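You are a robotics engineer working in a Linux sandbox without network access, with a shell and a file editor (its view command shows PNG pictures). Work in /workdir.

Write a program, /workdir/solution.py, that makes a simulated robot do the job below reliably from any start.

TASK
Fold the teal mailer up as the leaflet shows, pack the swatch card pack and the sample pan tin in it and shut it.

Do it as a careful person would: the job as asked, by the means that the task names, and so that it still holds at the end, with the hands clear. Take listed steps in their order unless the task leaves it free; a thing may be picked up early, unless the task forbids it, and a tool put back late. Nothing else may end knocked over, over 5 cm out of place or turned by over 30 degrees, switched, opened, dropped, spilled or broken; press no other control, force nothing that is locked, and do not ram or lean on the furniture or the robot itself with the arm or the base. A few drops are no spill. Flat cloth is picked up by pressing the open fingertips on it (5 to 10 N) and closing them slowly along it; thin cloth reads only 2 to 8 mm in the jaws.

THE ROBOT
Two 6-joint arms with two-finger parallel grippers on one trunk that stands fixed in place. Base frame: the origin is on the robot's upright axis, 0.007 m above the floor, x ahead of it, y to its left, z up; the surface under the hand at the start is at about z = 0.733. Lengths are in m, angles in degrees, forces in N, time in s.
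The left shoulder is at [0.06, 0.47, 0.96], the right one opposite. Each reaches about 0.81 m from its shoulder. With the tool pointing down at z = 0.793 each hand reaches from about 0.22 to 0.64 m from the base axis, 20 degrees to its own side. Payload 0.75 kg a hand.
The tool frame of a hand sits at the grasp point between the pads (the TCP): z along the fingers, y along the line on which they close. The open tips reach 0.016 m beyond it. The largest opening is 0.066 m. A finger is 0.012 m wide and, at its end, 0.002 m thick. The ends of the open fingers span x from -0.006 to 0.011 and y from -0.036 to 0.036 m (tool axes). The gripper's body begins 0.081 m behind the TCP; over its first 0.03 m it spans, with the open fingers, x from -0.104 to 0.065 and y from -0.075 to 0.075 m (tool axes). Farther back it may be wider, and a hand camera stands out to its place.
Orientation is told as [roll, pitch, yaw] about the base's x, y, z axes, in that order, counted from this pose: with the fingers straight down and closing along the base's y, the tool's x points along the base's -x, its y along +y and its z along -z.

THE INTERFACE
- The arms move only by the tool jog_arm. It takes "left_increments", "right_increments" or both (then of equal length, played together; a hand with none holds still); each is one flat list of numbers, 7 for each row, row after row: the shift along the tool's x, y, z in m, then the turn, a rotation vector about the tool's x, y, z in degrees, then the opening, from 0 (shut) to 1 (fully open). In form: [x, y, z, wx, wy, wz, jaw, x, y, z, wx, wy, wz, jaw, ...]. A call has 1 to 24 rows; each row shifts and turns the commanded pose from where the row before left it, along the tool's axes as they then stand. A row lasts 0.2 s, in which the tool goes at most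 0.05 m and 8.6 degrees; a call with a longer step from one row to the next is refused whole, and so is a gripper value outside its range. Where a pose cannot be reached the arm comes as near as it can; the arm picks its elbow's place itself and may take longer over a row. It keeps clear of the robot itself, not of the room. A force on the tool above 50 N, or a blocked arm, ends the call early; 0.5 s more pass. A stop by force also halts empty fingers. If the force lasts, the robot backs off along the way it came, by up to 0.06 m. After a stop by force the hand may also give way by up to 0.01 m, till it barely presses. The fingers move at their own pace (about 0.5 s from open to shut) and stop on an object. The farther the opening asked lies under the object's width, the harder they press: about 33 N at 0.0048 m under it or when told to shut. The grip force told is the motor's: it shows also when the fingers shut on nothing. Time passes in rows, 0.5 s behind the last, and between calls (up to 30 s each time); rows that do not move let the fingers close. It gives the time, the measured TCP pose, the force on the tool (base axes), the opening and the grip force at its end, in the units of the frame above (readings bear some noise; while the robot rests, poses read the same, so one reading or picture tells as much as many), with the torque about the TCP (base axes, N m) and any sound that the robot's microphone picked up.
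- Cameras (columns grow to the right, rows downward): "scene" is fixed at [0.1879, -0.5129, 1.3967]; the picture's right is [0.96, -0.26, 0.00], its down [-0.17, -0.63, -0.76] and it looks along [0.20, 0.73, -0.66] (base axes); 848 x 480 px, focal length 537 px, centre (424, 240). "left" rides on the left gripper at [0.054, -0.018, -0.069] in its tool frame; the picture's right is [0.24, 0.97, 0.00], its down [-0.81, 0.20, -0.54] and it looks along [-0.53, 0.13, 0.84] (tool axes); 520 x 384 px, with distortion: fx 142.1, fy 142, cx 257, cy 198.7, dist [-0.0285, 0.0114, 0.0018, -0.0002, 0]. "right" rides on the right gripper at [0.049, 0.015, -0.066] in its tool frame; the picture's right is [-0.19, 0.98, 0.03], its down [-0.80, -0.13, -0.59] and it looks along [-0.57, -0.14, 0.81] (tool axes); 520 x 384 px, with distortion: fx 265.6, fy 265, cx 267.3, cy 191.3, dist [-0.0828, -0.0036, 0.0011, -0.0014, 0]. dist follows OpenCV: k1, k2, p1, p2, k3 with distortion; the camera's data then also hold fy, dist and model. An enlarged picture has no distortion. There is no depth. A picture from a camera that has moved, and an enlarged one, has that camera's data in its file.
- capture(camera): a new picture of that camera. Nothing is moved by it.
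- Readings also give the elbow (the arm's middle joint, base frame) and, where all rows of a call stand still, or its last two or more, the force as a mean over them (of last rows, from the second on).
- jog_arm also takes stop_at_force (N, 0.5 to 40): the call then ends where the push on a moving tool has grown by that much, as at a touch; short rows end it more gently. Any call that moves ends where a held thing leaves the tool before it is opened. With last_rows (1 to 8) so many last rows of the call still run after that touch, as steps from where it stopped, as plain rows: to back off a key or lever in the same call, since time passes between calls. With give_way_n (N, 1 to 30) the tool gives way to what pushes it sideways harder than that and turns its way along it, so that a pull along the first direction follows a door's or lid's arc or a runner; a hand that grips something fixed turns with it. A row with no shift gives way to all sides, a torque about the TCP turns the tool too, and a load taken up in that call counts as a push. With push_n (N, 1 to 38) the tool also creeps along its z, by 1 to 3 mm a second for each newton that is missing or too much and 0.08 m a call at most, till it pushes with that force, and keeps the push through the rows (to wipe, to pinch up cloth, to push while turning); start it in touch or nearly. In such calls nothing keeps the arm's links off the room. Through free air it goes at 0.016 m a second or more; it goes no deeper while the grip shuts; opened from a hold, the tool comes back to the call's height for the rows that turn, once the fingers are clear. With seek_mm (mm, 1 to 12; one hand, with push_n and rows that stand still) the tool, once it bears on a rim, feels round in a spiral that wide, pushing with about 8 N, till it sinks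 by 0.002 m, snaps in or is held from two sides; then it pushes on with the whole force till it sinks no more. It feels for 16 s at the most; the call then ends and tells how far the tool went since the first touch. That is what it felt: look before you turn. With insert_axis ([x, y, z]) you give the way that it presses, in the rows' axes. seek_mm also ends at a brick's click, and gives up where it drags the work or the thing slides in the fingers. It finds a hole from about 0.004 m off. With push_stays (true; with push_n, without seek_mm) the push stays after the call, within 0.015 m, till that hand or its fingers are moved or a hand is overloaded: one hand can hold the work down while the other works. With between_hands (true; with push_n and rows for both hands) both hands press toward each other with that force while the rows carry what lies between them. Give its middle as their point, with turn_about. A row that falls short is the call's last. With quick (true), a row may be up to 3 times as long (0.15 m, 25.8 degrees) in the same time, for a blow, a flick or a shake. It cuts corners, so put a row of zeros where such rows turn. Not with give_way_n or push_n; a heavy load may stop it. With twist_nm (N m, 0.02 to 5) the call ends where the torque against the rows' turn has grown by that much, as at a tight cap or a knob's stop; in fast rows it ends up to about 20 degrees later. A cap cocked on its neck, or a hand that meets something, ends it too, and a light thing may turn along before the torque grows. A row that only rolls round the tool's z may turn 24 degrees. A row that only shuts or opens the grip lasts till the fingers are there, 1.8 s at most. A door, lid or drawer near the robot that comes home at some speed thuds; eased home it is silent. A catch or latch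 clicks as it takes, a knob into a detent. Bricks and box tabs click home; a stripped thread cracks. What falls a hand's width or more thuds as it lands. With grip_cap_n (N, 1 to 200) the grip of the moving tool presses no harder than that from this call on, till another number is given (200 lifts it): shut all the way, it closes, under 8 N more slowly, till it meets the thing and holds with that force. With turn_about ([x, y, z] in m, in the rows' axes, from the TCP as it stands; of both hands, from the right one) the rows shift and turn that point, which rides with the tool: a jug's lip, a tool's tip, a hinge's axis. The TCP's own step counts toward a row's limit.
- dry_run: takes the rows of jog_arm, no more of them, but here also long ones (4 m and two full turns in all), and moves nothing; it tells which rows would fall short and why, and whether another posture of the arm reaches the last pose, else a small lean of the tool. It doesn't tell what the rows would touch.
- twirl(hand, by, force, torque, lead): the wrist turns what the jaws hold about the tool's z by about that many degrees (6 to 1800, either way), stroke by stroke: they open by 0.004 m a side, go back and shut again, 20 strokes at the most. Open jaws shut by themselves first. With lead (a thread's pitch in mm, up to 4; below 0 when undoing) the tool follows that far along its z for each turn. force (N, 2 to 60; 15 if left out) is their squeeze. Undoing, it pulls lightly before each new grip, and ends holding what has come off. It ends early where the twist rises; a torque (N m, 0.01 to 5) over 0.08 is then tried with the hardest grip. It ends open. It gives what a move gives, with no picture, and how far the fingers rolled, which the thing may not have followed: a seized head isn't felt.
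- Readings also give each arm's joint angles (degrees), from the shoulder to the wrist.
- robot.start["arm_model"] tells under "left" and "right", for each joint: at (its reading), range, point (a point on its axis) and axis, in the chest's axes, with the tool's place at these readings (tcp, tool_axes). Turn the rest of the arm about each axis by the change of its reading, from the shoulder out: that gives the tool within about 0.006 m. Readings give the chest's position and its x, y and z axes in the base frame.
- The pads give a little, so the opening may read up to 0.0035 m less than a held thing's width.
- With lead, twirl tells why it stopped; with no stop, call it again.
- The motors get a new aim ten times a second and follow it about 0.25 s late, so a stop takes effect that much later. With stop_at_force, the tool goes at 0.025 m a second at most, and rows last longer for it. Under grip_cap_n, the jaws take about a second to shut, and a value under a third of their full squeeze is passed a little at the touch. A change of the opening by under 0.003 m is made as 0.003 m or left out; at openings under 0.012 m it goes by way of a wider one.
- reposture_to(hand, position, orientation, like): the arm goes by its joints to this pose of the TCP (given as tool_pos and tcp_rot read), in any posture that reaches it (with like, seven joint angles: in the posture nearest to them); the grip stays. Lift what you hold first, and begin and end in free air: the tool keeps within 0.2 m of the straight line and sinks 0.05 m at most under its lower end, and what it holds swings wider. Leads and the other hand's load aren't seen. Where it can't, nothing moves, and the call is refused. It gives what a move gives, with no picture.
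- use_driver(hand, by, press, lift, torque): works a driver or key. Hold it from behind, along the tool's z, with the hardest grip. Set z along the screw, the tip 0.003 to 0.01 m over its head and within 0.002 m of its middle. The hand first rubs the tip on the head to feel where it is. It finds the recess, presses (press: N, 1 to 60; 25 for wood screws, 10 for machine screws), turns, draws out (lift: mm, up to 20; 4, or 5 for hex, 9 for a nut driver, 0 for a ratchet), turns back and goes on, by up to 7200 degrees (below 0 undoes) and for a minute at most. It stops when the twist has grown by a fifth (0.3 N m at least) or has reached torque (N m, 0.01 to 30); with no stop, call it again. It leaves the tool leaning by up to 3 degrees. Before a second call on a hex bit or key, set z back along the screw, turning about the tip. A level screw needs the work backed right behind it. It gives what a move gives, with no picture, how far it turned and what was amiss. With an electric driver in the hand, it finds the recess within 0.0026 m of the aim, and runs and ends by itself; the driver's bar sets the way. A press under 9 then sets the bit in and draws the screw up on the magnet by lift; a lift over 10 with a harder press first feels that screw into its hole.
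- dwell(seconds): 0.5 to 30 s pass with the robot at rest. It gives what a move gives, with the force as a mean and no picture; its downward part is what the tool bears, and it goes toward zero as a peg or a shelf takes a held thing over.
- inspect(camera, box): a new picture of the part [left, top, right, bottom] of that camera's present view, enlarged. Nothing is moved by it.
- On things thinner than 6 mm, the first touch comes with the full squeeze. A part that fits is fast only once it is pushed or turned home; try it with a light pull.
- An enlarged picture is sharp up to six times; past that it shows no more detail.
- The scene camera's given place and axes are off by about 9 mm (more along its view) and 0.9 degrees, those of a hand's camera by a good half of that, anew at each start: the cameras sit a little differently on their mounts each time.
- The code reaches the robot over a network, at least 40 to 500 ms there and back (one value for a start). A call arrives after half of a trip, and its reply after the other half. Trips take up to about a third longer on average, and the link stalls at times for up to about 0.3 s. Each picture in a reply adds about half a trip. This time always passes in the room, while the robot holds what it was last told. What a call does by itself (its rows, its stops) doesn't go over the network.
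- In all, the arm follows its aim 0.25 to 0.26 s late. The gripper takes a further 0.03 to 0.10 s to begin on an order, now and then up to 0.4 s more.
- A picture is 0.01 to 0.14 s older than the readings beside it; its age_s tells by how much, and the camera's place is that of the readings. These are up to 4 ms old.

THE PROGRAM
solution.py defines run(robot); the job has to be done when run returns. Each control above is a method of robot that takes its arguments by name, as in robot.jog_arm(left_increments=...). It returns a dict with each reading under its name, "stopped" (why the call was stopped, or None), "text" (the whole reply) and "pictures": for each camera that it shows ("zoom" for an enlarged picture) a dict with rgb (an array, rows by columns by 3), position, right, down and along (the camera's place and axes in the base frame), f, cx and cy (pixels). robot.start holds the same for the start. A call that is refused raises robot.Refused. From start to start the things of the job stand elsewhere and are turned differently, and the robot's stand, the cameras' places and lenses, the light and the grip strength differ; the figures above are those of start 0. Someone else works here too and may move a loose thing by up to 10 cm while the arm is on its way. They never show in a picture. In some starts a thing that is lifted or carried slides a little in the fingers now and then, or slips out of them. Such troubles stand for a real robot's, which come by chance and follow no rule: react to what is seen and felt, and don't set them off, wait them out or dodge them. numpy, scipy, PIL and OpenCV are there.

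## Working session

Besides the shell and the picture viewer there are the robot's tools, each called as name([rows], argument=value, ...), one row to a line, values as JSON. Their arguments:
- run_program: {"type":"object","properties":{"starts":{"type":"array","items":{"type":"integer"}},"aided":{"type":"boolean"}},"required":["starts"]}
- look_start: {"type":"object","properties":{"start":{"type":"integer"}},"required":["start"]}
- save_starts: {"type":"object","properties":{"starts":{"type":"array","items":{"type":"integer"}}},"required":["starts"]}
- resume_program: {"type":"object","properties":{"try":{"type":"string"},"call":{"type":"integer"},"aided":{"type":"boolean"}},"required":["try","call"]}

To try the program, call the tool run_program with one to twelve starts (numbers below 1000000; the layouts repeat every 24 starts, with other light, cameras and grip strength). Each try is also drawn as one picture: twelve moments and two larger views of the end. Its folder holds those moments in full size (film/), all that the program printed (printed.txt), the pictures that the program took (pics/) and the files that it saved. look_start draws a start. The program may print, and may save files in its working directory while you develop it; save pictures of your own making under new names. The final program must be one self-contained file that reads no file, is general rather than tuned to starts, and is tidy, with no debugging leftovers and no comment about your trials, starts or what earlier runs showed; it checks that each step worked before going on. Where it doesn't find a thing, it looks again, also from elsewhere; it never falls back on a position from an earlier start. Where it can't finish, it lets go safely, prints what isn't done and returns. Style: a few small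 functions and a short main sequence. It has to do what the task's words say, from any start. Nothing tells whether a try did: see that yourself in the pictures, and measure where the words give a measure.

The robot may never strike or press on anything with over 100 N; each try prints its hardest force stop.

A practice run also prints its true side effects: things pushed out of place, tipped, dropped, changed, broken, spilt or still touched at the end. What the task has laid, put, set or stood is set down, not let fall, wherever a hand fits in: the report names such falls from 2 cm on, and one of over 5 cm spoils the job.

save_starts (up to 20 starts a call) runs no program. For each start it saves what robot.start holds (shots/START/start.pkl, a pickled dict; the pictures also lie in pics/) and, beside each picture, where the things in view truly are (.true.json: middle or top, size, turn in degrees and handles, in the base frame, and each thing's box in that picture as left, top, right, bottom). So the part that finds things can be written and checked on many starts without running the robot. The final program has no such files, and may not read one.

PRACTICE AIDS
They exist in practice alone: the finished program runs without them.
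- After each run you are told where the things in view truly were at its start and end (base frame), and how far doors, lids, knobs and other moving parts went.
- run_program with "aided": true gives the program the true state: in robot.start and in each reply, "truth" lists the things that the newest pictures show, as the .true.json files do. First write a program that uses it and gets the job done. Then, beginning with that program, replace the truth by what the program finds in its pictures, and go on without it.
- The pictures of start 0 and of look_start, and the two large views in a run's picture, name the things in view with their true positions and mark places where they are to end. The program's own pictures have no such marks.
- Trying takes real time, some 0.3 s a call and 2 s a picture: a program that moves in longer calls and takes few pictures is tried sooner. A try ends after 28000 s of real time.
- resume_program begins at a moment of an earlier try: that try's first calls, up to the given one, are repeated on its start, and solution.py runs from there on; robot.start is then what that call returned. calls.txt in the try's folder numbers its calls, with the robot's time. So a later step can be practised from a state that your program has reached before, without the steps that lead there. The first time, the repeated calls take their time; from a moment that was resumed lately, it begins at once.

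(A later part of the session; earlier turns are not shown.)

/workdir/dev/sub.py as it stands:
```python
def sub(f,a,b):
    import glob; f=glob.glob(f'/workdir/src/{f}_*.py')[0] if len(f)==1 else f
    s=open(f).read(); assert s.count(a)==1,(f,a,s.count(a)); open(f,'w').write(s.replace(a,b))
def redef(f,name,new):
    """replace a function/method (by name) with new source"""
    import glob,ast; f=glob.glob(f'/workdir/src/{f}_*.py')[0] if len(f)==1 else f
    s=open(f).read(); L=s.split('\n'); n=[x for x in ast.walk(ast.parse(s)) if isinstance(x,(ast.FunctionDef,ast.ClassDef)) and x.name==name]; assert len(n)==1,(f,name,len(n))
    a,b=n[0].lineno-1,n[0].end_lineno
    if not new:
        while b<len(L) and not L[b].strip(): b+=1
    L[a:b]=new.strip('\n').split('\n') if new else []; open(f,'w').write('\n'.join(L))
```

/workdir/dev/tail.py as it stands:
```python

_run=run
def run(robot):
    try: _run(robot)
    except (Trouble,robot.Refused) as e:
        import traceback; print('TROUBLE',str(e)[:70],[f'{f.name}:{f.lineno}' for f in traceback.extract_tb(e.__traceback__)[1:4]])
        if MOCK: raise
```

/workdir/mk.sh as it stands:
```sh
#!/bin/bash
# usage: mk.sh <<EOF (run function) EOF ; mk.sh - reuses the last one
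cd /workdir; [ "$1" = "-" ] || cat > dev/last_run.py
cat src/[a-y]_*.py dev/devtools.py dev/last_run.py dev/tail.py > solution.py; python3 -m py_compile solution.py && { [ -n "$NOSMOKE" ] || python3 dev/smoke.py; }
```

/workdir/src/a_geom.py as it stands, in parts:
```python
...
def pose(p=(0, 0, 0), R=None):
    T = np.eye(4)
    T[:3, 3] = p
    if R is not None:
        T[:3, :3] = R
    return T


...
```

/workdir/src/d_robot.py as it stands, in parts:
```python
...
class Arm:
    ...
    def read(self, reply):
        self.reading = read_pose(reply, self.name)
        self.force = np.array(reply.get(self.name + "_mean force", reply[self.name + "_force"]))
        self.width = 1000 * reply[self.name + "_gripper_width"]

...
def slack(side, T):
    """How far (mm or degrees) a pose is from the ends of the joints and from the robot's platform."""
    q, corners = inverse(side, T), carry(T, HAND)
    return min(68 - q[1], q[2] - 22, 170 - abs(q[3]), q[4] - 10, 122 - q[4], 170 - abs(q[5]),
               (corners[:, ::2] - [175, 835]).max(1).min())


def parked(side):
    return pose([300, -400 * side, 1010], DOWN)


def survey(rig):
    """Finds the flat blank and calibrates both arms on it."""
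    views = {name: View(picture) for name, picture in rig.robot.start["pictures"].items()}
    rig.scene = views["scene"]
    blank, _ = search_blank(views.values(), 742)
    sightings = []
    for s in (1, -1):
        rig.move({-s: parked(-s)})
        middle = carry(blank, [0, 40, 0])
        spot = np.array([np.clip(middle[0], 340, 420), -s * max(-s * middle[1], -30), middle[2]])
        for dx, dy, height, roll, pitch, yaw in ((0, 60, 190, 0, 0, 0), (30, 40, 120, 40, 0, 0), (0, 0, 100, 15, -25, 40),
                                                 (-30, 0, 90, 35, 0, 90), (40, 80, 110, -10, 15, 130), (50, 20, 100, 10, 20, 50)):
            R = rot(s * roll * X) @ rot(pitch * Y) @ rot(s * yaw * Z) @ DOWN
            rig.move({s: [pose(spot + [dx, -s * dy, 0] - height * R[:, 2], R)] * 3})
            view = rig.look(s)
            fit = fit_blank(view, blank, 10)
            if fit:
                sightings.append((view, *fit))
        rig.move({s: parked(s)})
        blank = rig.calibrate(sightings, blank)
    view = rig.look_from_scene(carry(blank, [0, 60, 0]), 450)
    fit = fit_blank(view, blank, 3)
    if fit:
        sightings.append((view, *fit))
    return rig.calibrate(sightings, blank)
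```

```bash
cd /workdir && python3 - <<'E'
exec(open('/workdir/dev/sub.py').read())
sub('d','def survey(rig):','''def in_reach(side, T):
    """The pose, drawn toward the hand's parking place as far as its arm needs."""
    return max((pose(u * (parked(side) - T)[:3, 3] * [1, 1, 0]) @ T for u in np.arange(0, 0.6, 0.03)), key=lambda T: min(slack(side, T), 2))


def survey(rig):''')
sub('d','[pose(spot + [dx, -s * dy, 0] - height * R[:, 2], R)] * 3','[in_reach(s, pose(spot + [dx, -s * dy, 0] - height * R[:, 2], R))] * 3')
E
./mk.sh -
```

```text
smoke ok 52 [((7, 'right'), array([ 39.,  72.,  12.,  15., 111., -43.])), ((15, 'left'), array([ 33.,  70.,  18.,  16., 108., -35.]))]
```

run_program(starts=[0,1,2,5,9,11,13,17,18,19,20,66], aided=true)

```text
start 0: the program ran to its end; ended at 191 s after 80 calls; force stops 0; side effects: none; picture: runs/056_start0/film.png
truly, at the start (base frame, m): teal mailer middle [0.358, 0.144, 0.734], turned -172.0 degrees; swatch card pack middle [0.449, -0.189, 0.741], turned 79.0 degrees; teal mailer inside top [0.359, 0.14, 0.736], turned -172.0 degrees; sample pan tin middle [0.442, 0.357, 0.742], turned 47.0 degrees; teal mailer right lid wing middle [0.287, -0.027, 0.734], turned to 0.0 degrees (shut 90.0, open 0.0); teal mailer left front ear middle [0.449, 0.236, 0.734], turned to -0.0 degrees (shut 90.0, open 0.0); teal mailer right back ear middle [0.267, 0.052, 0.734], turned to 0.0 degrees (shut 90.0, open 0.0); teal mailer front wall middle [0.348, 0.223, 0.734], turned to 0.0 degrees (shut 90.0, open 0.0); teal mailer lid middle [0.38, -0.014, 0.734], turned to -0.0 degrees (shut 90.0, open 0.0); teal mailer back wall middle [0.369, 0.064, 0.734], turned to -0.0 degrees (shut 90.0, open 0.0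); teal mailer tuck flap middle [0.39, -0.089, 0.734], turned to -0.0 degrees (shut 90.0, open 0.0); teal mailer right outer wall middle [0.247, 0.129, 0.734], turned to -0.0 degrees (shut 90.0, open 0.0); teal mailer right wall top middle [0.215, 0.124, 0.734], turned to -0.0 degrees (shut 90.0, open 0.0); teal mailer right front ear middle [0.246, 0.208, 0.734], turned to -0.0 degrees (shut 90.0, open 0.0); teal mailer right inner wall middle [0.184, 0.12, 0.734], turned to -0.0 degrees (shut 90.0, open 0.0); teal mailer left lid wing middle [0.472, -0.002, 0.734], turned to 0.0 degrees (shut 90.0, open 0.0)
truly, at the end (base frame, m): teal mailer middle [0.354, 0.146, 0.734], turned -172.0 degrees; swatch card pack middle [0.449, -0.189, 0.741], turned 79.0 degrees; teal mailer inside top [0.354, 0.142, 0.736], turned -172.0 degrees; sample pan tin middle [0.442, 0.357, 0.742], turned 47.0 degrees; teal mailer front wall middle [0.343, 0.225, 0.734], turned to 0.0 degrees (shut 90.0, open 0.0); teal mailer right front ear middle [0.242, 0.21, 0.734], turned to 0.0 degrees (shut 90.0, open 0.0); teal mailer left front ear middle [0.445, 0.238, 0.734], turned to 0.0 degrees (shut 90.0, open 0.0); teal mailer right outer wall middle [0.242, 0.13, 0.734], turned to 0.0 degrees (shut 90.0, open 0.0); teal mailer right wall top middle [0.21, 0.126, 0.734], turned to -0.0 degrees (shut 90.0, open 0.0); teal mailer left outer wall middle [0.465, 0.161, 0.734], turned to 0.0 degrees (shut 90.0, open 0.0); teal mailer right inner wall middle [0.179, 0.122, 0.734], turned to -0.0 degrees (shut 90.0, open 0.0); teal mailer left wall top middle [0.497, 0.165, 0.734], turned to -0.0 degrees (shut 90.0, open 0.0); teal mailer left inner wall middle [0.528, 0.169, 0.734], turned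 to -0.0 degrees (shut 90.0, open 0.0); teal mailer tuck flap middle [0.386, -0.087, 0.734], turned to -0.0 degrees (shut 90.0, open 0.0); teal mailer back wall middle [0.365, 0.066, 0.734], turned to 0.0 degrees (shut 90.0, open 0.0); teal mailer right back ear middle [0.263, 0.053, 0.734], turned to 0.0 degrees (shut 90.0, open 0.0)
truly, parts that move: teal mailer right lid wing turns from 90 (shut) to 0 (open) degrees: 0 at the start, 0 to 0 on the way, 0 at the end; teal mailer left front ear turns from 90 (shut) to 0 (open) degrees: -0 at the start, -0 to -0 on the way, 0 at the end; teal mailer right back ear turns from 90 (shut) to 0 (open) degrees: 0 at the start, 0 to 0 on the way, 0 at the end; teal mailer front wall turns from 90 (shut) to 0 (open) degrees: 0 at the start, 0 to 0 on the way, 0 at the end; teal mailer lid turns from 90 (shut) to 0 (open) degrees: -0 at the start, -0 to -0 on the way, 0 at the end; teal mailer back wall turns from 90 (shut) to 0 (open) degrees: -0 at the start, -0 to -0 on the way, 0 at the end; teal mailer tuck flap turns from 90 (shut) to 0 (open) degrees: -0 at the start, -0 to -0 on the way, -0 at the end; teal mailer right outer wall turns from 90 (shut) to 0 (open) degrees: -0 at the start, -0 to -0 on the way, 0 at the end
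CHECKPOINT cal call 30 t 62.1
drag -1 6 [-1. 42. 19.] -1.0 err [20.5  4.4  0. ] 12.0
drag -1 6 [ 3. 44. 19.] -1.0 err [ -2.7 -12.7   0. ] -12.0

start 1: the program ran to its end; ended at 186 s after 82 calls; force stops 0; side effects: none; picture: runs/056_start1/film.png
truly, at the start (base frame, m): teal mailer middle [0.429, -0.034, 0.733], turned 112.0 degrees; swatch card pack middle [0.364, -0.287, 0.74], turned -146.0 degrees; teal mailer inside top [0.426, -0.036, 0.735], turned 112.0 degrees; sample pan tin middle [0.34, 0.25, 0.741], turned -175.0 degrees; teal mailer right inner wall middle [0.363, 0.129, 0.733], turned to -0.0 degrees (shut 90.0, open 0.0); teal mailer right wall top middle [0.375, 0.1, 0.733], turned to -0.0 degrees (shut 90.0, open 0.0); teal mailer right outer wall middle [0.387, 0.07, 0.733], turned to -0.0 degrees (shut 90.0, open 0.0); teal mailer right front ear middle [0.464, 0.09, 0.733], turned to -0.0 degrees (shut 90.0, open 0.0); teal mailer right back ear middle [0.318, 0.031, 0.733], turned to 0.0 degrees (shut 90.0, open 0.0); teal mailer front wall middle [0.504, -0.004, 0.733], turned to 0.0 degrees (shut 90.0, open 0.0); teal mailer left lid wing middle [0.316, -0.181, 0.733], turned to 0.0 degrees (shut 90.0, open 0.0); teal mailer right lid wing middle [0.246, -0.008, 0.733], turned to 0.0 degrees (shut 90.0, open 0.0); teal mailer back wall middle [0.354, -0.065, 0.733], turned to -0.0 degrees (shut 90.0, open 0.0); teal mailer lid middle [0.281, -0.094, 0.733], turned to -0.0 degrees (shut 90.0, open 0.0); teal mailer left back ear middle [0.394, -0.159, 0.733], turned to 0.0 degrees (shut 90.0, open 0.0); teal mailer tuck flap middle [0.212, -0.122, 0.733], turned to -0.0 degrees (shut 90.0, open 0.0)
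truly, at the end (base frame, m): teal mailer middle [0.423, -0.033, 0.733], turned 111.0 degrees; swatch card pack middle [0.364, -0.287, 0.74], turned -146.0 degrees; teal mailer inside top [0.419, -0.034, 0.735], turned 111.0 degrees; sample pan tin middle [0.34, 0.25, 0.741], turned -175.0 degrees; teal mailer left lid wing middle [0.307, -0.177, 0.733], turned to 0.0 degrees (shut 90.0, open 0.0); teal mailer left back ear middle [0.386, -0.157, 0.733], turned to 0.0 degrees (shut 90.0, open 0.0); teal mailer left inner wall middle [0.486, -0.197, 0.733], turned to 0.0 degrees (shut 90.0, open 0.0); teal mailer right inner wall middle [0.36, 0.132, 0.733], turned to 0.0 degrees (shut 90.0, open 0.0); teal mailer left wall top middle [0.475, -0.168, 0.733], turned to 0.0 degrees (shut 90.0, open 0.0); teal mailer tuck flap middle [0.204, -0.117, 0.733], turned to 0.0 degrees (shut 90.0, open 0.0); teal mailer left outer wall middle [0.463, -0.138, 0.733], turned to 0.0 degrees (shut 90.0, open 0.0); teal mailer right wall top middle [0.371, 0.102, 0.733], turned to 0.0 degrees (shut 90.0, open 0.0); teal mailer lid middle [0.274, -0.09, 0.733], turned to 0.0 degrees (shut 90.0, open 0.0); teal mailer right outer wall middle [0.382, 0.072, 0.733], turned to 0.0 degrees (shut 90.0, open 0.0); teal mailer back wall middle [0.348, -0.062, 0.733], turned to -0.0 degrees (shut 90.0, open 0.0); teal mailer right front ear middle [0.46, 0.091, 0.733], turned to 0.0 degrees (shut 90.0, open 0.0)
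truly, parts that move: teal mailer right inner wall turns from 90 (shut) to 0 (open) degrees: -0 at the start, -0 to -0 on the way, 0 at the end; teal mailer right wall top turns from 90 (shut) to 0 (open) degrees: -0 at the start, -0 to -0 on the way, 0 at the end; teal mailer right outer wall turns from 90 (shut) to 0 (open) degrees: -0 at the start, -0 to -0 on the way, 0 at the end; teal mailer right front ear turns from 90 (shut) to 0 (open) degrees: -0 at the start, -0 to -0 on the way, 0 at the end; teal mailer right back ear turns from 90 (shut) to 0 (open) degrees: 0 at the start, 0 to 0 on the way, 0 at the end; teal mailer front wall turns from 90 (shut) to 0 (open) degrees: 0 at the start, 0 to 0 on the way, 0 at the end; teal mailer left lid wing turns from 90 (shut) to 0 (open) degrees: 0 at the start, 0 to 0 on the way, 0 at the end; teal mailer right lid wing turns from 90 (shut) to 0 (open) degrees: 0 at the start, 0 to 0 on the way, 0 at the end
CHECKPOINT cal call 30 t 62.3
drag 1 6 [ 0. 48. 19.] -1.0 err [17.6  2.4  0. ] 11.0
drag 1 6 [-2. 46. 19.] -1.0 err [ -1.5 -11.9   0. ] -12.0

start 2: the program ran to its end; ended at 172 s after 74 calls; force stops 0; side effects: none; picture: runs/056_start2/film.png
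truly, at the start (base frame, m): teal mailer middle [0.408, -0.108, 0.732], turned -176.0 degrees; swatch card pack middle [0.268, -0.359, 0.74], turned -142.0 degrees; teal mailer inside top [0.408, -0.112, 0.734], turned -176.0 degrees; sample pan tin middle [0.622, 0.142, 0.739], turned -36.0 degrees; teal mailer front wall middle [0.402, -0.028, 0.732], turned to 0.0 degrees (shut 90.0, open 0.0); teal mailer left front ear middle [0.505, -0.022, 0.732], turned to -0.0 degrees (shut 90.0, open 0.0); teal mailer right front ear middle [0.3, -0.036, 0.732], turned to -0.0 degrees (shut 90.0, open 0.0); teal mailer tuck flap middle [0.424, -0.342, 0.732], turned to -0.0 degrees (shut 90.0, open 0.0); teal mailer left outer wall middle [0.52, -0.1, 0.732], turned to -0.0 degrees (shut 90.0, open 0.0); teal mailer right outer wall middle [0.296, -0.115, 0.732], turned to -0.0 degrees (shut 90.0, open 0.0); teal mailer left wall top middle [0.552, -0.098, 0.732], turned to -0.0 degrees (shut 90.0, open 0.0); teal mailer lid middle [0.419, -0.267, 0.732], turned to -0.0 degrees (shut 90.0, open 0.0); teal mailer right lid wing middle [0.326, -0.273, 0.732], turned to 0.0 degrees (shut 90.0, open 0.0); teal mailer right wall top middle [0.263, -0.117, 0.732], turned to -0.0 degrees (shut 90.0, open 0.0); teal mailer left inner wall middle [0.584, -0.096, 0.732], turned to -0.0 degrees (shut 90.0, open 0.0); teal mailer left lid wing middle [0.512, -0.261, 0.732], turned to 0.0 degrees (shut 90.0, open 0.0)
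truly, at the end (base frame, m): teal mailer middle [0.394, -0.09, 0.732], turned -175.0 degrees; swatch card pack middle [0.268, -0.359, 0.74], turned -142.0 degrees; teal mailer inside top [0.394, -0.094, 0.734], turned -175.0 degrees; sample pan tin middle [0.622, 0.142, 0.739], turned -36.0 degrees; teal mailer tuck flap middle [0.414, -0.324, 0.732], turned to 0.0 degrees (shut 90.0, open 0.0); teal mailer right lid wing middle [0.315, -0.257, 0.732], turned to 0.0 degrees (shut 90.0, open 0.0); teal mailer lid middle [0.407, -0.249, 0.732], turned to 0.0 degrees (shut 90.0, open 0.0); teal mailer right back ear middle [0.299, -0.177, 0.732], turned to 0.0 degrees (shut 90.0, open 0.0); teal mailer back wall middle [0.401, -0.171, 0.732], turned to -0.0 degrees (shut 90.0, open 0.0); teal mailer left lid wing middle [0.5, -0.242, 0.732], turned to 0.0 degrees (shut 90.0, open 0.0); teal mailer right outer wall middle [0.282, -0.1, 0.732], turned to 0.0 degrees (shut 90.0, open 0.0); teal mailer right wall top middle [0.25, -0.102, 0.732], turned to -0.0 degrees (shut 90.0, open 0.0); teal mailer right inner wall middle [0.218, -0.105, 0.732], turned to -0.0 degrees (shut 90.0, open 0.0); teal mailer left back ear middle [0.503, -0.16, 0.732], turned to 0.0 degrees (shut 90.0, open 0.0)
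truly, parts that move: teal mailer front wall turns from 90 (shut) to 0 (open) degrees: 0 at the start, 0 to 0 on the way, 0 at the end; teal mailer left front ear turns from 90 (shut) to 0 (open) degrees: -0 at the start, -0 to -0 on the way, 0 at the end; teal mailer right front ear turns from 90 (shut) to 0 (open) degrees: -0 at the start, -0 to -0 on the way, 0 at the end; teal mailer tuck flap turns from 90 (shut) to 0 (open) degrees: -0 at the start, -0 to -0 on the way, 0 at the end; teal mailer left outer wall turns from 90 (shut) to 0 (open) degrees: -0 at the start, -0 to -0 on the way, 0 at the end; teal mailer right outer wall turns from 90 (shut) to 0 (open) degrees: -0 at the start, -0 to -0 on the way, 0 at the end; teal mailer left wall top turns from 90 (shut) to 0 (open) degrees: -0 at the start, -0 to -0 on the way, 0 at the end; teal mailer lid turns from 90 (shut) to 0 (open) degrees: -0 at the start, -0 to -0 on the way, 0 at the end
CHECKPOINT cal call 31 t 66.9
drag 1 6 [ 3. 45. 19.] -1.0 err [2.2 2.5 0. ] 9.0
drag 1 6 [ 3. 44. 19.] -1.0 err [ 9.2 -0.8  0. ] -8.0

start 5: the program ran to its end; ended at 184 s after 79 calls; force stops 0; side effects: none; picture: runs/056_start5/film.png
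truly, at the start (base frame, m): teal mailer middle [0.418, 0.159, 0.744], turned -21.0 degrees; swatch card pack middle [0.398, -0.148, 0.751], turned -90.0 degrees; teal mailer inside top [0.419, 0.163, 0.745], turned -21.0 degrees; sample pan tin middle [0.311, 0.341, 0.751], turned 154.0 degrees; teal mailer left front ear middle [0.294, 0.123, 0.744], turned to -0.0 degrees (shut 90.0, open 0.0); teal mailer front wall middle [0.389, 0.084, 0.744], turned to 0.0 degrees (shut 90.0, open 0.0); teal mailer left outer wall middle [0.313, 0.2, 0.744], turned to -0.0 degrees (shut 90.0, open 0.0); teal mailer right front ear middle [0.485, 0.048, 0.744], turned to -0.0 degrees (shut 90.0, open 0.0); teal mailer left wall top middle [0.283, 0.212, 0.744], turned to -0.0 degrees (shut 90.0, open 0.0); teal mailer left inner wall middle [0.254, 0.223, 0.744], turned to -0.0 degrees (shut 90.0, open 0.0); teal mailer left lid wing middle [0.389, 0.342, 0.744], turned to 0.0 degrees (shut 90.0, open 0.0); teal mailer lid middle [0.476, 0.308, 0.744], turned to -0.0 degrees (shut 90.0, open 0.0); teal mailer left back ear middle [0.351, 0.27, 0.744], turned to 0.0 degrees (shut 90.0, open 0.0); teal mailer tuck flap middle [0.503, 0.378, 0.744], turned to -0.0 degrees (shut 90.0, open 0.0); teal mailer back wall middle [0.447, 0.234, 0.744], turned to -0.0 degrees (shut 90.0, open 0.0); teal mailer right outer wall middle [0.523, 0.118, 0.744], turned to -0.0 degrees (shut 90.0, open 0.0)
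truly, at the end (base frame, m): teal mailer middle [0.399, 0.171, 0.744], turned -22.0 degrees; swatch card pack middle [0.398, -0.148, 0.751], turned -90.0 degrees; teal mailer inside top [0.401, 0.175, 0.745], turned -22.0 degrees; sample pan tin middle [0.306, 0.341, 0.751], turned 155.0 degrees; teal mailer left lid wing middle [0.372, 0.354, 0.744], turned to 0.0 degrees (shut 90.0, open 0.0); teal mailer left back ear middle [0.334, 0.283, 0.744], turned to 0.0 degrees (shut 90.0, open 0.0); teal mailer left inner wall middle [0.236, 0.237, 0.744], turned to -0.0 degrees (shut 90.0, open 0.0); teal mailer lid middle [0.459, 0.319, 0.744], turned to 0.0 degrees (shut 90.0, open 0.0); teal mailer left wall top middle [0.265, 0.225, 0.744], turned to -0.0 degrees (shut 90.0, open 0.0); teal mailer left outer wall middle [0.295, 0.213, 0.744], turned to 0.0 degrees (shut 90.0, open 0.0); teal mailer tuck flap middle [0.487, 0.389, 0.744], turned to -0.0 degrees (shut 90.0, open 0.0); teal mailer back wall middle [0.429, 0.246, 0.744], turned to -0.0 degrees (shut 90.0, open 0.0); teal mailer left front ear middle [0.275, 0.136, 0.744], turned to 0.0 degrees (shut 90.0, open 0.0); teal mailer right lid wing middle [0.545, 0.285, 0.744], turned to 0.0 degrees (shut 90.0, open 0.0); teal mailer right back ear middle [0.524, 0.206, 0.744], turned to 0.0 degrees (shut 90.0, open 0.0); teal mailer front wall middle [0.369, 0.097, 0.744], turned to 0.0 degrees (shut 90.0, open 0.0)
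truly, parts that move: teal mailer left front ear turns from 90 (shut) to 0 (open) degrees: -0 at the start, -0 to -0 on the way, 0 at the end; teal mailer front wall turns from 90 (shut) to 0 (open) degrees: 0 at the start, 0 to 0 on the way, 0 at the end; teal mailer left outer wall turns from 90 (shut) to 0 (open) degrees: -0 at the start, -0 to -0 on the way, 0 at the end; teal mailer right front ear turns from 90 (shut) to 0 (open) degrees: -0 at the start, -0 to -0 on the way, 0 at the end; teal mailer left wall top turns from 90 (shut) to 0 (open) degrees: -0 at the start, -0 to -0 on the way, -0 at the end; teal mailer left inner wall turns from 90 (shut) to 0 (open) degrees: -0 at the start, -0 to -0 on the way, -0 at the end; teal mailer left lid wing turns from 90 (shut) to 0 (open) degrees: 0 at the start, 0 to 0 on the way, 0 at the end; teal mailer lid turns from 90 (shut) to 0 (open) degrees: -0 at the start, -0 to -0 on the way, 0 at the end
CHECKPOINT cal call 30 t 61.5
drag -1 6 [-1. 47. 19.] -1.0 err [6.6 4.8 0. ] 10.0
drag -1 6 [-2. 44. 19.] -1.0 err [-2.1 -6.4  0. ] -11.0

start 9: the program ran to its end; ended at 97 s after 43 calls; force stops 0; side effects: none; picture: runs/056_start9/film.png
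truly, at the start (base frame, m): teal mailer middle [0.313, 0.028, 0.74], turned -107.0 degrees; swatch card pack middle [0.209, -0.367, 0.747], turned 87.0 degrees; teal mailer inside top [0.317, 0.027, 0.742], turned -107.0 degrees; sample pan tin middle [0.442, 0.247, 0.749], turned -177.0 degrees; teal mailer left outer wall middle [0.345, 0.136, 0.74], turned to -0.0 degrees (shut 90.0, open 0.0); teal mailer left wall top middle [0.354, 0.167, 0.74], turned to -0.0 degrees (shut 90.0, open 0.0); teal mailer left back ear middle [0.418, 0.103, 0.74], turned to 0.0 degrees (shut 90.0, open 0.0); teal mailer left front ear middle [0.267, 0.149, 0.74], turned to -0.0 degrees (shut 90.0, open 0.0); teal mailer right inner wall middle [0.262, -0.141, 0.74], turned to -0.0 degrees (shut 90.0, open 0.0); teal mailer right wall top middle [0.271, -0.111, 0.74], turned to -0.0 degrees (shut 90.0, open 0.0); teal mailer right back ear middle [0.359, -0.093, 0.74], turned to 0.0 degrees (shut 90.0, open 0.0); teal mailer left inner wall middle [0.364, 0.197, 0.74], turned to -0.0 degrees (shut 90.0, open 0.0); teal mailer right outer wall middle [0.28, -0.08, 0.74], turned to -0.0 degrees (shut 90.0, open 0.0); teal mailer back wall middle [0.39, 0.005, 0.74], turned to -0.0 degrees (shut 90.0, open 0.0); teal mailer front wall middle [0.236, 0.051, 0.74], turned to 0.0 degrees (shut 90.0, open 0.0); teal mailer right lid wing middle [0.439, -0.107, 0.74], turned to 0.0 degrees (shut 90.0, open 0.0)
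truly, at the end (base frame, m): teal mailer middle [0.313, 0.028, 0.74], turned -107.0 degrees; swatch card pack middle [0.209, -0.367, 0.747], turned 87.0 degrees; teal mailer inside top [0.317, 0.027, 0.742], turned -107.0 degrees; sample pan tin middle [0.442, 0.247, 0.749], turned -177.0 degrees; teal mailer right inner wall middle [0.262, -0.141, 0.74], turned to -0.0 degrees (shut 90.0, open 0.0); teal mailer right wall top middle [0.271, -0.111, 0.74], turned to -0.0 degrees (shut 90.0, open 0.0); teal mailer left inner wall middle [0.364, 0.197, 0.74], turned to -0.0 degrees (shut 90.0, open 0.0); teal mailer right outer wall middle [0.28, -0.08, 0.74], turned to -0.0 degrees (shut 90.0, open 0.0); teal mailer right back ear middle [0.359, -0.093, 0.74], turned to 0.0 degrees (shut 90.0, open 0.0); teal mailer left wall top middle [0.354, 0.167, 0.74], turned to -0.0 degrees (shut 90.0, open 0.0); teal mailer left front ear middle [0.267, 0.149, 0.74], turned to -0.0 degrees (shut 90.0, open 0.0); teal mailer right front ear middle [0.208, -0.047, 0.74], turned to -0.0 degrees (shut 90.0, open 0.0); teal mailer left outer wall middle [0.345, 0.136, 0.74], turned to -0.0 degrees (shut 90.0, open 0.0); teal mailer right lid wing middle [0.439, -0.107, 0.74], turned to 0.0 degrees (shut 90.0, open 0.0); teal mailer left back ear middle [0.418, 0.103, 0.74], turned to 0.0 degrees (shut 90.0, open 0.0); teal mailer front wall middle [0.236, 0.051, 0.74], turned to 0.0 degrees (shut 90.0, open 0.0)
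truly, parts that move: teal mailer left outer wall turns from 90 (shut) to 0 (open) degrees: -0 at the start, -0 to -0 on the way, -0 at the end; teal mailer left wall top turns from 90 (shut) to 0 (open) degrees: -0 at the start, -0 to -0 on the way, -0 at the end; teal mailer left back ear turns from 90 (shut) to 0 (open) degrees: 0 at the start, 0 to 0 on the way, 0 at the end; teal mailer left front ear turns from 90 (shut) to 0 (open) degrees: -0 at the start, -0 to -0 on the way, -0 at the end; teal mailer right inner wall turns from 90 (shut) to 0 (open) degrees: -0 at the start, -0 to -0 on the way, -0 at the end; teal mailer right wall top turns from 90 (shut) to 0 (open) degrees: -0 at the start, -0 to -0 on the way, -0 at the end; teal mailer right back ear turns from 90 (shut) to 0 (open) degrees: 0 at the start, 0 to 0 on the way, 0 at the end; teal mailer left inner wall turns from 90 (shut) to 0 (open) degrees: -0 at the start, -0 to -0 on the way, -0 at the end
CHECKPOINT cal call 30 t 73.7
  !! 43 right hand out of reach, : row 11 (row 11: the arm would meet the robot's body; short by 0.011 m and 2.0 degrees)
TROUBLE a pose was out of reach ['run:1267', 'travel:563', 'move:552']

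start 11: the program ran to its end; ended at 23 s after 12 calls; force stops 0; side effects: none; picture: runs/056_start11/film.png
truly, at the start (base frame, m): teal mailer middle [0.347, 0.007, 0.736], turned -50.0 degrees; swatch card pack middle [0.304, -0.307, 0.743], turned 139.0 degrees; teal mailer inside top [0.35, 0.01, 0.738], turned -50.0 degrees; sample pan tin middle [0.467, 0.321, 0.743], turned 150.0 degrees; teal mailer right front ear middle [0.353, -0.122, 0.736], turned to -0.0 degrees (shut 90.0, open 0.0); teal mailer front wall middle [0.286, -0.045, 0.736], turned to 0.0 degrees (shut 90.0, open 0.0); teal mailer right outer wall middle [0.42, -0.079, 0.736], turned to -0.0 degrees (shut 90.0, open 0.0); teal mailer right wall top middle [0.441, -0.103, 0.736], turned to -0.0 degrees (shut 90.0, open 0.0); teal mailer right inner wall middle [0.461, -0.127, 0.736], turned to -0.0 degrees (shut 90.0, open 0.0); teal mailer right back ear middle [0.474, -0.02, 0.736], turned to 0.0 degrees (shut 90.0, open 0.0); teal mailer left front ear middle [0.22, 0.034, 0.736], turned to -0.0 degrees (shut 90.0, open 0.0); teal mailer left outer wall middle [0.274, 0.093, 0.736], turned to -0.0 degrees (shut 90.0, open 0.0); teal mailer left wall top middle [0.253, 0.118, 0.736], turned to -0.0 degrees (shut 90.0, open 0.0); teal mailer left inner wall middle [0.233, 0.142, 0.736], turned to -0.0 degrees (shut 90.0, open 0.0); teal mailer back wall middle [0.409, 0.059, 0.736], turned to -0.0 degrees (shut 90.0, open 0.0); teal mailer left back ear middle [0.341, 0.136, 0.736], turned to 0.0 degrees (shut 90.0, open 0.0)
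truly, at the end (base frame, m): teal mailer middle [0.347, 0.007, 0.736], turned -50.0 degrees; swatch card pack middle [0.304, -0.307, 0.743], turned 139.0 degrees; teal mailer inside top [0.35, 0.01, 0.738], turned -50.0 degrees; sample pan tin middle [0.467, 0.321, 0.743], turned 150.0 degrees; teal mailer right outer wall middle [0.42, -0.079, 0.736], turned to -0.0 degrees (shut 90.0, open 0.0); teal mailer right back ear middle [0.474, -0.02, 0.736], turned to 0.0 degrees (shut 90.0, open 0.0); teal mailer right wall top middle [0.441, -0.103, 0.736], turned to -0.0 degrees (shut 90.0, open 0.0); teal mailer right inner wall middle [0.461, -0.127, 0.736], turned to -0.0 degrees (shut 90.0, open 0.0); teal mailer right front ear middle [0.353, -0.122, 0.736], turned to -0.0 degrees (shut 90.0, open 0.0); teal mailer back wall middle [0.409, 0.059, 0.736], turned to -0.0 degrees (shut 90.0, open 0.0); teal mailer right lid wing middle [0.529, 0.04, 0.736], turned to 0.0 degrees (shut 90.0, open 0.0); teal mailer front wall middle [0.286, -0.045, 0.736], turned to 0.0 degrees (shut 90.0, open 0.0); teal mailer lid middle [0.469, 0.11, 0.736], turned to -0.0 degrees (shut 90.0, open 0.0); teal mailer left back ear middle [0.341, 0.136, 0.736], turned to 0.0 degrees (shut 90.0, open 0.0); teal mailer left outer wall middle [0.274, 0.093, 0.736], turned to -0.0 degrees (shut 90.0, open 0.0); teal mailer left front ear middle [0.22, 0.034, 0.736], turned to -0.0 degrees (shut 90.0, open 0.0)
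truly, parts that move: teal mailer right front ear turns from 90 (shut) to 0 (open) degrees: -0 at the start, -0 to -0 on the way, -0 at the end; teal mailer front wall turns from 90 (shut) to 0 (open) degrees: 0 at the start, 0 to 0 on the way, 0 at the end; teal mailer right outer wall turns from 90 (shut) to 0 (open) degrees: -0 at the start, -0 to -0 on the way, -0 at the end; teal mailer right wall top turns from 90 (shut) to 0 (open) degrees: -0 at the start, -0 to -0 on the way, -0 at the end; teal mailer right inner wall turns from 90 (shut) to 0 (open) degrees: -0 at the start, -0 to -0 on the way, -0 at the end; teal mailer right back ear turns from 90 (shut) to 0 (open) degrees: 0 at the start, 0 to 0 on the way, 0 at the end; teal mailer left front ear turns from 90 (shut) to 0 (open) degrees: -0 at the start, -0 to -0 on the way, -0 at the end; teal mailer left outer wall turns from 90 (shut) to 0 (open) degrees: -0 at the start, -0 to -0 on the way, -0 at the end
  !! 12 right hand out of reach, : row 8 (row 8: joint 2 at its end ; short by 0.016 m and 4.0 degrees)
TROUBLE a pose was out of reach ['run:1260', '__init__:1217', 'survey:685']

start 13: the program ran to its end; ended at 183 s after 77 calls; force stops 0; side effects: none; picture: runs/056_start13/film.png
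truly, at the start (base frame, m): teal mailer middle [0.416, -0.055, 0.75], turned 125.0 degrees; swatch card pack middle [0.423, -0.324, 0.758], turned 131.0 degrees; teal mailer inside top [0.413, -0.057, 0.752], turned 125.0 degrees; sample pan tin middle [0.407, 0.246, 0.758], turned 146.0 degrees; teal mailer lid middle [0.286, -0.147, 0.75], turned to -0.0 degrees (shut 90.0, open 0.0); teal mailer back wall middle [0.35, -0.101, 0.75], turned to -0.0 degrees (shut 90.0, open 0.0); teal mailer left lid wing middle [0.339, -0.223, 0.75], turned to 0.0 degrees (shut 90.0, open 0.0); teal mailer left back ear middle [0.411, -0.184, 0.75], turned to 0.0 degrees (shut 90.0, open 0.0); teal mailer tuck flap middle [0.224, -0.19, 0.75], turned to -0.0 degrees (shut 90.0, open 0.0); teal mailer right lid wing middle [0.232, -0.071, 0.75], turned to 0.0 degrees (shut 90.0, open 0.0); teal mailer right back ear middle [0.292, -0.017, 0.75], turned to 0.0 degrees (shut 90.0, open 0.0); teal mailer right inner wall middle [0.314, 0.089, 0.75], turned to -0.0 degrees (shut 90.0, open 0.0); teal mailer right wall top middle [0.332, 0.063, 0.75], turned to -0.0 degrees (shut 90.0, open 0.0); teal mailer right outer wall middle [0.351, 0.037, 0.75], turned to -0.0 degrees (shut 90.0, open 0.0); teal mailer left outer wall middle [0.481, -0.147, 0.75], turned to -0.0 degrees (shut 90.0, open 0.0); teal mailer left wall top middle [0.5, -0.173, 0.75], turned to -0.0 degrees (shut 90.0, open 0.0)
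truly, at the end (base frame, m): teal mailer middle [0.404, -0.043, 0.75], turned 127.0 degrees; swatch card pack middle [0.423, -0.324, 0.758], turned 131.0 degrees; teal mailer inside top [0.401, -0.046, 0.752], turned 127.0 degrees; sample pan tin middle [0.407, 0.246, 0.758], turned 146.0 degrees; teal mailer left lid wing middle [0.333, -0.214, 0.75], turned to 0.0 degrees (shut 90.0, open 0.0); teal mailer tuck flap middle [0.218, -0.186, 0.75], turned to -0.0 degrees (shut 90.0, open 0.0); teal mailer left back ear middle [0.403, -0.173, 0.75], turned to 0.0 degrees (shut 90.0, open 0.0); teal mailer lid middle [0.277, -0.14, 0.75], turned to 0.0 degrees (shut 90.0, open 0.0); teal mailer right inner wall middle [0.297, 0.097, 0.75], turned to -0.0 degrees (shut 90.0, open 0.0); teal mailer left inner wall middle [0.511, -0.183, 0.75], turned to -0.0 degrees (shut 90.0, open 0.0); teal mailer left wall top middle [0.492, -0.158, 0.75], turned to -0.0 degrees (shut 90.0, open 0.0); teal mailer back wall middle [0.34, -0.092, 0.75], turned to -0.0 degrees (shut 90.0, open 0.0); teal mailer left outer wall middle [0.472, -0.133, 0.75], turned to 0.0 degrees (shut 90.0, open 0.0); teal mailer right wall top middle [0.316, 0.072, 0.75], turned to -0.0 degrees (shut 90.0, open 0.0); teal mailer right lid wing middle [0.22, -0.066, 0.75], turned to 0.0 degrees (shut 90.0, open 0.0); teal mailer right outer wall middle [0.336, 0.046, 0.75], turned to 0.0 degrees (shut 90.0, open 0.0)
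truly, parts that move: teal mailer lid turns from 90 (shut) to 0 (open) degrees: -0 at the start, -0 to -0 on the way, 0 at the end; teal mailer back wall turns from 90 (shut) to 0 (open) degrees: -0 at the start, -0 to -0 on the way, -0 at the end; teal mailer left lid wing turns from 90 (shut) to 0 (open) degrees: 0 at the start, 0 to 0 on the way, 0 at the end; teal mailer left back ear turns from 90 (shut) to 0 (open) degrees: 0 at the start, 0 to 0 on the way, 0 at the end; teal mailer tuck flap turns from 90 (shut) to 0 (open) degrees: -0 at the start, -0 to -0 on the way, -0 at the end; teal mailer right lid wing turns from 90 (shut) to 0 (open) degrees: 0 at the start, 0 to 0 on the way, 0 at the end; teal mailer right back ear turns from 90 (shut) to 0 (open) degrees: 0 at the start, 0 to 0 on the way, 0 at the end; teal mailer right inner wall turns from 90 (shut) to 0 (open) degrees: -0 at the start, -0 to -0 on the way, -0 at the end
CHECKPOINT cal call 30 t 63.0
drag 1 6 [ 1. 47. 19.] -1.0 err [9.2 2.5 0. ] 11.0
drag 1 6 [ 1. 47. 19.] -1.0 err [ 3.2 -5.7  0. ] -9.0

start 17: the program ran to its end; ended at 200 s after 84 calls; force stops 0; side effects: none; picture: runs/056_start17/film.png
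truly, at the start (base frame, m): teal mailer middle [0.454, -0.091, 0.738], turned -4.0 degrees; swatch card pack middle [0.304, -0.348, 0.745], turned 139.0 degrees; teal mailer inside top [0.454, -0.087, 0.74], turned -4.0 degrees; sample pan tin middle [0.338, 0.183, 0.745], turned -141.0 degrees; teal mailer left front ear middle [0.346, -0.162, 0.738], turned to -0.0 degrees (shut 90.0, open 0.0); teal mailer front wall middle [0.448, -0.171, 0.738], turned to 0.0 degrees (shut 90.0, open 0.0); teal mailer left lid wing middle [0.372, 0.075, 0.738], turned to 0.0 degrees (shut 90.0, open 0.0); teal mailer left back ear middle [0.357, -0.005, 0.738], turned to 0.0 degrees (shut 90.0, open 0.0); teal mailer left outer wall middle [0.341, -0.083, 0.738], turned to -0.0 degrees (shut 90.0, open 0.0); teal mailer left wall top middle [0.309, -0.08, 0.738], turned to -0.0 degrees (shut 90.0, open 0.0); teal mailer left inner wall middle [0.278, -0.078, 0.738], turned to -0.0 degrees (shut 90.0, open 0.0); teal mailer lid middle [0.465, 0.068, 0.738], turned to -0.0 degrees (shut 90.0, open 0.0); teal mailer right front ear middle [0.55, -0.177, 0.738], turned to -0.0 degrees (shut 90.0, open 0.0); teal mailer back wall middle [0.459, -0.01, 0.738], turned to -0.0 degrees (shut 90.0, open 0.0); teal mailer tuck flap middle [0.47, 0.143, 0.738], turned to -0.0 degrees (shut 90.0, open 0.0); teal mailer right outer wall middle [0.566, -0.099, 0.738], turned to -0.0 degrees (shut 90.0, open 0.0)
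truly, at the end (base frame, m): teal mailer middle [0.451, -0.09, 0.738], turned -4.0 degrees; swatch card pack middle [0.304, -0.348, 0.745], turned 139.0 degrees; teal mailer inside top [0.451, -0.086, 0.74], turned -4.0 degrees; sample pan tin middle [0.338, 0.183, 0.745], turned -141.0 degrees; teal mailer left front ear middle [0.343, -0.162, 0.738], turned to 0.0 degrees (shut 90.0, open 0.0); teal mailer front wall middle [0.445, -0.17, 0.738], turned to 0.0 degrees (shut 90.0, open 0.0); teal mailer tuck flap middle [0.468, 0.144, 0.738], turned to -0.0 degrees (shut 90.0, open 0.0); teal mailer left wall top middle [0.306, -0.08, 0.738], turned to 0.0 degrees (shut 90.0, open 0.0); teal mailer left outer wall middle [0.339, -0.082, 0.738], turned to 0.0 degrees (shut 90.0, open 0.0); teal mailer left inner wall middle [0.275, -0.077, 0.738], turned to 0.0 degrees (shut 90.0, open 0.0); teal mailer left lid wing middle [0.37, 0.076, 0.738], turned to 0.0 degrees (shut 90.0, open 0.0); teal mailer right front ear middle [0.547, -0.177, 0.738], turned to 0.0 degrees (shut 90.0, open 0.0)
truly, parts that move: teal mailer left front ear turns from 90 (shut) to 0 (open) degrees: -0 at the start, -0 to -0 on the way, 0 at the end; teal mailer front wall turns from 90 (shut) to 0 (open) degrees: 0 at the start, 0 to 0 on the way, 0 at the end; teal mailer left lid wing turns from 90 (shut) to 0 (open) degrees: 0 at the start, 0 to 0 on the way, 0 at the end; teal mailer left back ear turns from 90 (shut) to 0 (open) degrees: 0 at the start, 0 to 0 on the way, 0 at the end; teal mailer left outer wall turns from 90 (shut) to 0 (open) degrees: -0 at the start, -0 to -0 on the way, 0 at the end; teal mailer left wall top turns from 90 (shut) to 0 (open) degrees: -0 at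 the start, -0 to -0 on the way, 0 at the end; teal mailer left inner wall turns from 90 (shut) to 0 (open) degrees: -0 at the start, -0 to -0 on the way, 0 at the end; teal mailer lid turns from 90 (shut) to 0 (open) degrees: -0 at the start, -0 to -0 on the way, 0 at the end
CHECKPOINT cal call 31 t 63.5
drag 1 6 [-2. 44. 19.] -1.0 err [21.5  4.6  0. ] 12.0
drag 1 6 [-3. -1. 19.] -1.0 err [ -2.9 -13.7   0. ] -12.0

start 18: the program ran to its end; ended at 177 s after 79 calls; force stops 0; side effects: none; picture: runs/056_start18/film.png
truly, at the start (base frame, m): teal mailer middle [0.337, 0.093, 0.75], turned -94.0 degrees; swatch card pack middle [0.36, -0.195, 0.757], turned 121.0 degrees; teal mailer inside top [0.341, 0.092, 0.751], turned -94.0 degrees; sample pan tin middle [0.474, 0.309, 0.758], turned -30.0 degrees; teal mailer right wall top middle [0.327, -0.052, 0.75], turned to -0.0 degrees (shut 90.0, open 0.0); teal mailer right outer wall middle [0.33, -0.02, 0.75], turned to -0.0 degrees (shut 90.0, open 0.0); teal mailer right inner wall middle [0.325, -0.083, 0.75], turned to -0.0 degrees (shut 90.0, open 0.0); teal mailer right front ear middle [0.251, -0.004, 0.75], turned to -0.0 degrees (shut 90.0, open 0.0); teal mailer right back ear middle [0.409, -0.015, 0.75], turned to -0.0 degrees (shut 90.0, open 0.0); teal mailer front wall middle [0.257, 0.098, 0.75], turned to 0.0 degrees (shut 90.0, open 0.0); teal mailer left wall top middle [0.347, 0.237, 0.75], turned to -0.0 degrees (shut 90.0, open 0.0); teal mailer left back ear middle [0.423, 0.189, 0.75], turned to 0.0 degrees (shut 90.0, open 0.0); teal mailer left outer wall middle [0.345, 0.205, 0.75], turned to 0.0 degrees (shut 90.0, open 0.0); teal mailer left inner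 wall middle [0.349, 0.269, 0.75], turned to -0.0 degrees (shut 90.0, open 0.0); teal mailer back wall middle [0.418, 0.087, 0.75], turned to -0.0 degrees (shut 90.0, open 0.0); teal mailer left lid wing middle [0.503, 0.175, 0.75], turned to 0.0 degrees (shut 90.0, open 0.0)
truly, at the end (base frame, m): teal mailer middle [0.325, 0.101, 0.75], turned -94.0 degrees; swatch card pack middle [0.36, -0.195, 0.757], turned 121.0 degrees; teal mailer inside top [0.329, 0.101, 0.751], turned -94.0 degrees; sample pan tin middle [0.474, 0.309, 0.758], turned -30.0 degrees; teal mailer left inner wall middle [0.338, 0.277, 0.75], turned to -0.0 degrees (shut 90.0, open 0.0); teal mailer left wall top middle [0.336, 0.245, 0.75], turned to -0.0 degrees (shut 90.0, open 0.0); teal mailer left outer wall middle [0.333, 0.213, 0.75], turned to 0.0 degrees (shut 90.0, open 0.0); teal mailer left front ear middle [0.254, 0.209, 0.75], turned to 0.0 degrees (shut 90.0, open 0.0); teal mailer left back ear middle [0.411, 0.197, 0.75], turned to 0.0 degrees (shut 90.0, open 0.0); teal mailer left lid wing middle [0.491, 0.182, 0.75], turned to 0.0 degrees (shut 90.0, open 0.0); teal mailer front wall middle [0.245, 0.107, 0.75], turned to 0.0 degrees (shut 90.0, open 0.0); teal mailer back wall middle [0.406, 0.095, 0.75], turned to -0.0 degrees (shut 90.0, open 0.0); teal mailer right inner wall middle [0.312, -0.075, 0.75], turned to -0.0 degrees (shut 90.0, open 0.0); teal mailer right wall top middle [0.314, -0.043, 0.75], turned to -0.0 degrees (shut 90.0, open 0.0); teal mailer lid middle [0.484, 0.089, 0.75], turned to 0.0 degrees (shut 90.0, open 0.0)
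truly, parts that move: teal mailer right wall top turns from 90 (shut) to 0 (open) degrees: -0 at the start, -0 to -0 on the way, -0 at the end; teal mailer right outer wall turns from 90 (shut) to 0 (open) degrees: -0 at the start, -0 to -0 on the way, 0 at the end; teal mailer right inner wall turns from 90 (shut) to 0 (open) degrees: -0 at the start, -0 to -0 on the way, -0 at the end; teal mailer right front ear turns from 90 (shut) to 0 (open) degrees: -0 at the start, -0 to -0 on the way, 0 at the end; teal mailer right back ear turns from 90 (shut) to 0 (open) degrees: -0 at the start, -0 to -0 on the way, 0 at the end; teal mailer front wall turns from 90 (shut) to 0 (open) degrees: 0 at the start, 0 to 0 on the way, 0 at the end; teal mailer left wall top turns from 90 (shut) to 0 (open) degrees: -0 at the start, -0 to -0 on the way, -0 at the end; teal mailer left back ear turns from 90 (shut) to 0 (open) degrees: 0 at the start, 0 to 0 on the way, 0 at the end
CHECKPOINT cal call 30 t 58.4
drag -1 6 [-3. 45. 19.] -1.0 err [15.2  5.3  0. ] 12.0
drag -1 6 [-0. 42. 19.] -1.0 err [-4.8 -8.2  0. ] -12.0

start 19: the program ran to its end; ended at 50 s after 26 calls; force stops 0; side effects: none; picture: runs/056_start19/film.png
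truly, at the start (base frame, m): teal mailer middle [0.337, -0.177, 0.738], turned -93.0 degrees; swatch card pack middle [0.353, -0.456, 0.745], turned -44.0 degrees; teal mailer inside top [0.341, -0.177, 0.739], turned -93.0 degrees; sample pan tin middle [0.499, 0.104, 0.746], turned -135.0 degrees; teal mailer right inner wall middle [0.329, -0.353, 0.738], turned to -0.0 degrees (shut 90.0, open 0.0); teal mailer right wall top middle [0.331, -0.322, 0.738], turned to -0.0 degrees (shut 90.0, open 0.0); teal mailer right back ear middle [0.412, -0.283, 0.738], turned to 0.0 degrees (shut 90.0, open 0.0); teal mailer right outer wall middle [0.332, -0.289, 0.738], turned to -0.0 degrees (shut 90.0, open 0.0); teal mailer right lid wing middle [0.493, -0.277, 0.738], turned to 0.0 degrees (shut 90.0, open 0.0); teal mailer right front ear middle [0.253, -0.276, 0.738], turned to -0.0 degrees (shut 90.0, open 0.0); teal mailer back wall middle [0.418, -0.181, 0.738], turned to -0.0 degrees (shut 90.0, open 0.0); teal mailer lid middle [0.496, -0.184, 0.738], turned to -0.0 degrees (shut 90.0, open 0.0); teal mailer front wall middle [0.257, -0.174, 0.738], turned to 0.0 degrees (shut 90.0, open 0.0); teal mailer tuck flap middle [0.571, -0.187, 0.738], turned to -0.0 degrees (shut 90.0, open 0.0); teal mailer left back ear middle [0.42, -0.078, 0.738], turned to 0.0 degrees (shut 90.0, open 0.0); teal mailer left lid wing middle [0.501, -0.091, 0.738], turned to 0.0 degrees (shut 90.0, open 0.0)
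truly, at the end (base frame, m): teal mailer middle [0.337, -0.177, 0.738], turned -93.0 degrees; swatch card pack middle [0.353, -0.456, 0.745], turned -44.0 degrees; teal mailer inside top [0.341, -0.177, 0.739], turned -93.0 degrees; sample pan tin middle [0.499, 0.104, 0.746], turned -135.0 degrees; teal mailer left inner wall middle [0.345, -0.001, 0.738], turned to -0.0 degrees (shut 90.0, open 0.0); teal mailer left wall top middle [0.343, -0.032, 0.738], turned to -0.0 degrees (shut 90.0, open 0.0); teal mailer left back ear middle [0.42, -0.078, 0.738], turned to 0.0 degrees (shut 90.0, open 0.0); teal mailer left outer wall middle [0.342, -0.065, 0.738], turned to -0.0 degrees (shut 90.0, open 0.0); teal mailer left lid wing middle [0.501, -0.091, 0.738], turned to 0.0 degrees (shut 90.0, open 0.0); teal mailer left front ear middle [0.262, -0.071, 0.738], turned to -0.0 degrees (shut 90.0, open 0.0); teal mailer right inner wall middle [0.329, -0.353, 0.738], turned to -0.0 degrees (shut 90.0, open 0.0); teal mailer back wall middle [0.418, -0.181, 0.738], turned to -0.0 degrees (shut 90.0, open 0.0); teal mailer right wall top middle [0.331, -0.322, 0.738], turned to -0.0 degrees (shut 90.0, open 0.0); teal mailer lid middle [0.496, -0.184, 0.738], turned to -0.0 degrees (shut 90.0, open 0.0); teal mailer right outer wall middle [0.332, -0.289, 0.738], turned to -0.0 degrees (shut 90.0, open 0.0); teal mailer right front ear middle [0.253, -0.276, 0.738], turned to -0.0 degrees (shut 90.0, open 0.0)
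truly, parts that move: teal mailer right inner wall turns from 90 (shut) to 0 (open) degrees: -0 at the start, -0 to -0 on the way, -0 at the end; teal mailer right wall top turns from 90 (shut) to 0 (open) degrees: -0 at the start, -0 to -0 on the way, -0 at the end; teal mailer right back ear turns from 90 (shut) to 0 (open) degrees: 0 at the start, 0 to 0 on the way, 0 at the end; teal mailer right outer wall turns from 90 (shut) to 0 (open) degrees: -0 at the start, -0 to -0 on the way, -0 at the end; teal mailer right lid wing turns from 90 (shut) to 0 (open) degrees: 0 at the start, 0 to 0 on the way, 0 at the end; teal mailer right front ear turns from 90 (shut) to 0 (open) degrees: -0 at the start, -0 to -0 on the way, -0 at the end; teal mailer back wall turns from 90 (shut) to 0 (open) degrees: -0 at the start, -0 to -0 on the way, -0 at the end; teal mailer lid turns from 90 (shut) to 0 (open) degrees: -0 at the start, -0 to -0 on the way, -0 at the end
  !! 26 left hand out of reach, : row 5 (row 5: joint 2 at its end ; short by 0.003 m and 2.0 degrees)
TROUBLE a pose was out of reach ['run:1260', '__init__:1217', 'survey:685']

start 20: the program ran to its end; ended at 200 s after 86 calls; force stops 0; side effects: none; picture: runs/056_start20/film.png
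truly, at the start (base frame, m): teal mailer middle [0.377, 0.059, 0.745], turned -113.0 degrees; swatch card pack middle [0.409, -0.2, 0.752], turned -25.0 degrees; teal mailer inside top [0.381, 0.058, 0.746], turned -113.0 degrees; sample pan tin middle [0.305, 0.296, 0.752], turned -145.0 degrees; teal mailer left front ear middle [0.344, 0.184, 0.745], turned to -0.0 degrees (shut 90.0, open 0.0); teal mailer left outer wall middle [0.421, 0.163, 0.745], turned to -0.0 degrees (shut 90.0, open 0.0); teal mailer left wall top middle [0.434, 0.193, 0.745], turned to -0.0 degrees (shut 90.0, open 0.0); teal mailer left inner wall middle [0.446, 0.221, 0.745], turned to -0.0 degrees (shut 90.0, open 0.0); teal mailer front wall middle [0.303, 0.091, 0.745], turned to 0.0 degrees (shut 90.0, open 0.0); teal mailer right inner wall middle [0.308, -0.103, 0.745], turned to -0.0 degrees (shut 90.0, open 0.0); teal mailer right wall top middle [0.32, -0.074, 0.745], turned to -0.0 degrees (shut 90.0, open 0.0); teal mailer left back ear middle [0.49, 0.122, 0.745], turned to 0.0 degrees (shut 90.0, open 0.0); teal mailer right outer wall middle [0.333, -0.044, 0.745], turned to -0.0 degrees (shut 90.0, open 0.0); teal mailer right back ear middle [0.41, -0.066, 0.745], turned to 0.0 degrees (shut 90.0, open 0.0); teal mailer right front ear middle [0.264, -0.004, 0.745], turned to -0.0 degrees (shut 90.0, open 0.0); teal mailer back wall middle [0.451, 0.028, 0.745], turned to -0.0 degrees (shut 90.0, open 0.0)
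truly, at the end (base frame, m): teal mailer middle [0.361, 0.07, 0.745], turned -113.0 degrees; swatch card pack middle [0.409, -0.2, 0.752], turned -25.0 degrees; teal mailer inside top [0.364, 0.068, 0.746], turned -113.0 degrees; sample pan tin middle [0.305, 0.296, 0.752], turned -145.0 degrees; teal mailer left front ear middle [0.328, 0.195, 0.745], turned to 0.0 degrees (shut 90.0, open 0.0); teal mailer left inner wall middle [0.43, 0.232, 0.745], turned to -0.0 degrees (shut 90.0, open 0.0); teal mailer left wall top middle [0.418, 0.203, 0.745], turned to -0.0 degrees (shut 90.0, open 0.0); teal mailer left outer wall middle [0.405, 0.173, 0.745], turned to 0.0 degrees (shut 90.0, open 0.0); teal mailer front wall middle [0.287, 0.102, 0.745], turned to 0.0 degrees (shut 90.0, open 0.0); teal mailer right inner wall middle [0.291, -0.092, 0.745], turned to -0.0 degrees (shut 90.0, open 0.0); teal mailer left back ear middle [0.474, 0.133, 0.745], turned to 0.0 degrees (shut 90.0, open 0.0); teal mailer right wall top middle [0.303, -0.063, 0.745], turned to -0.0 degrees (shut 90.0, open 0.0); teal mailer right back ear middle [0.393, -0.055, 0.745], turned to 0.0 degrees (shut 90.0, open 0.0)
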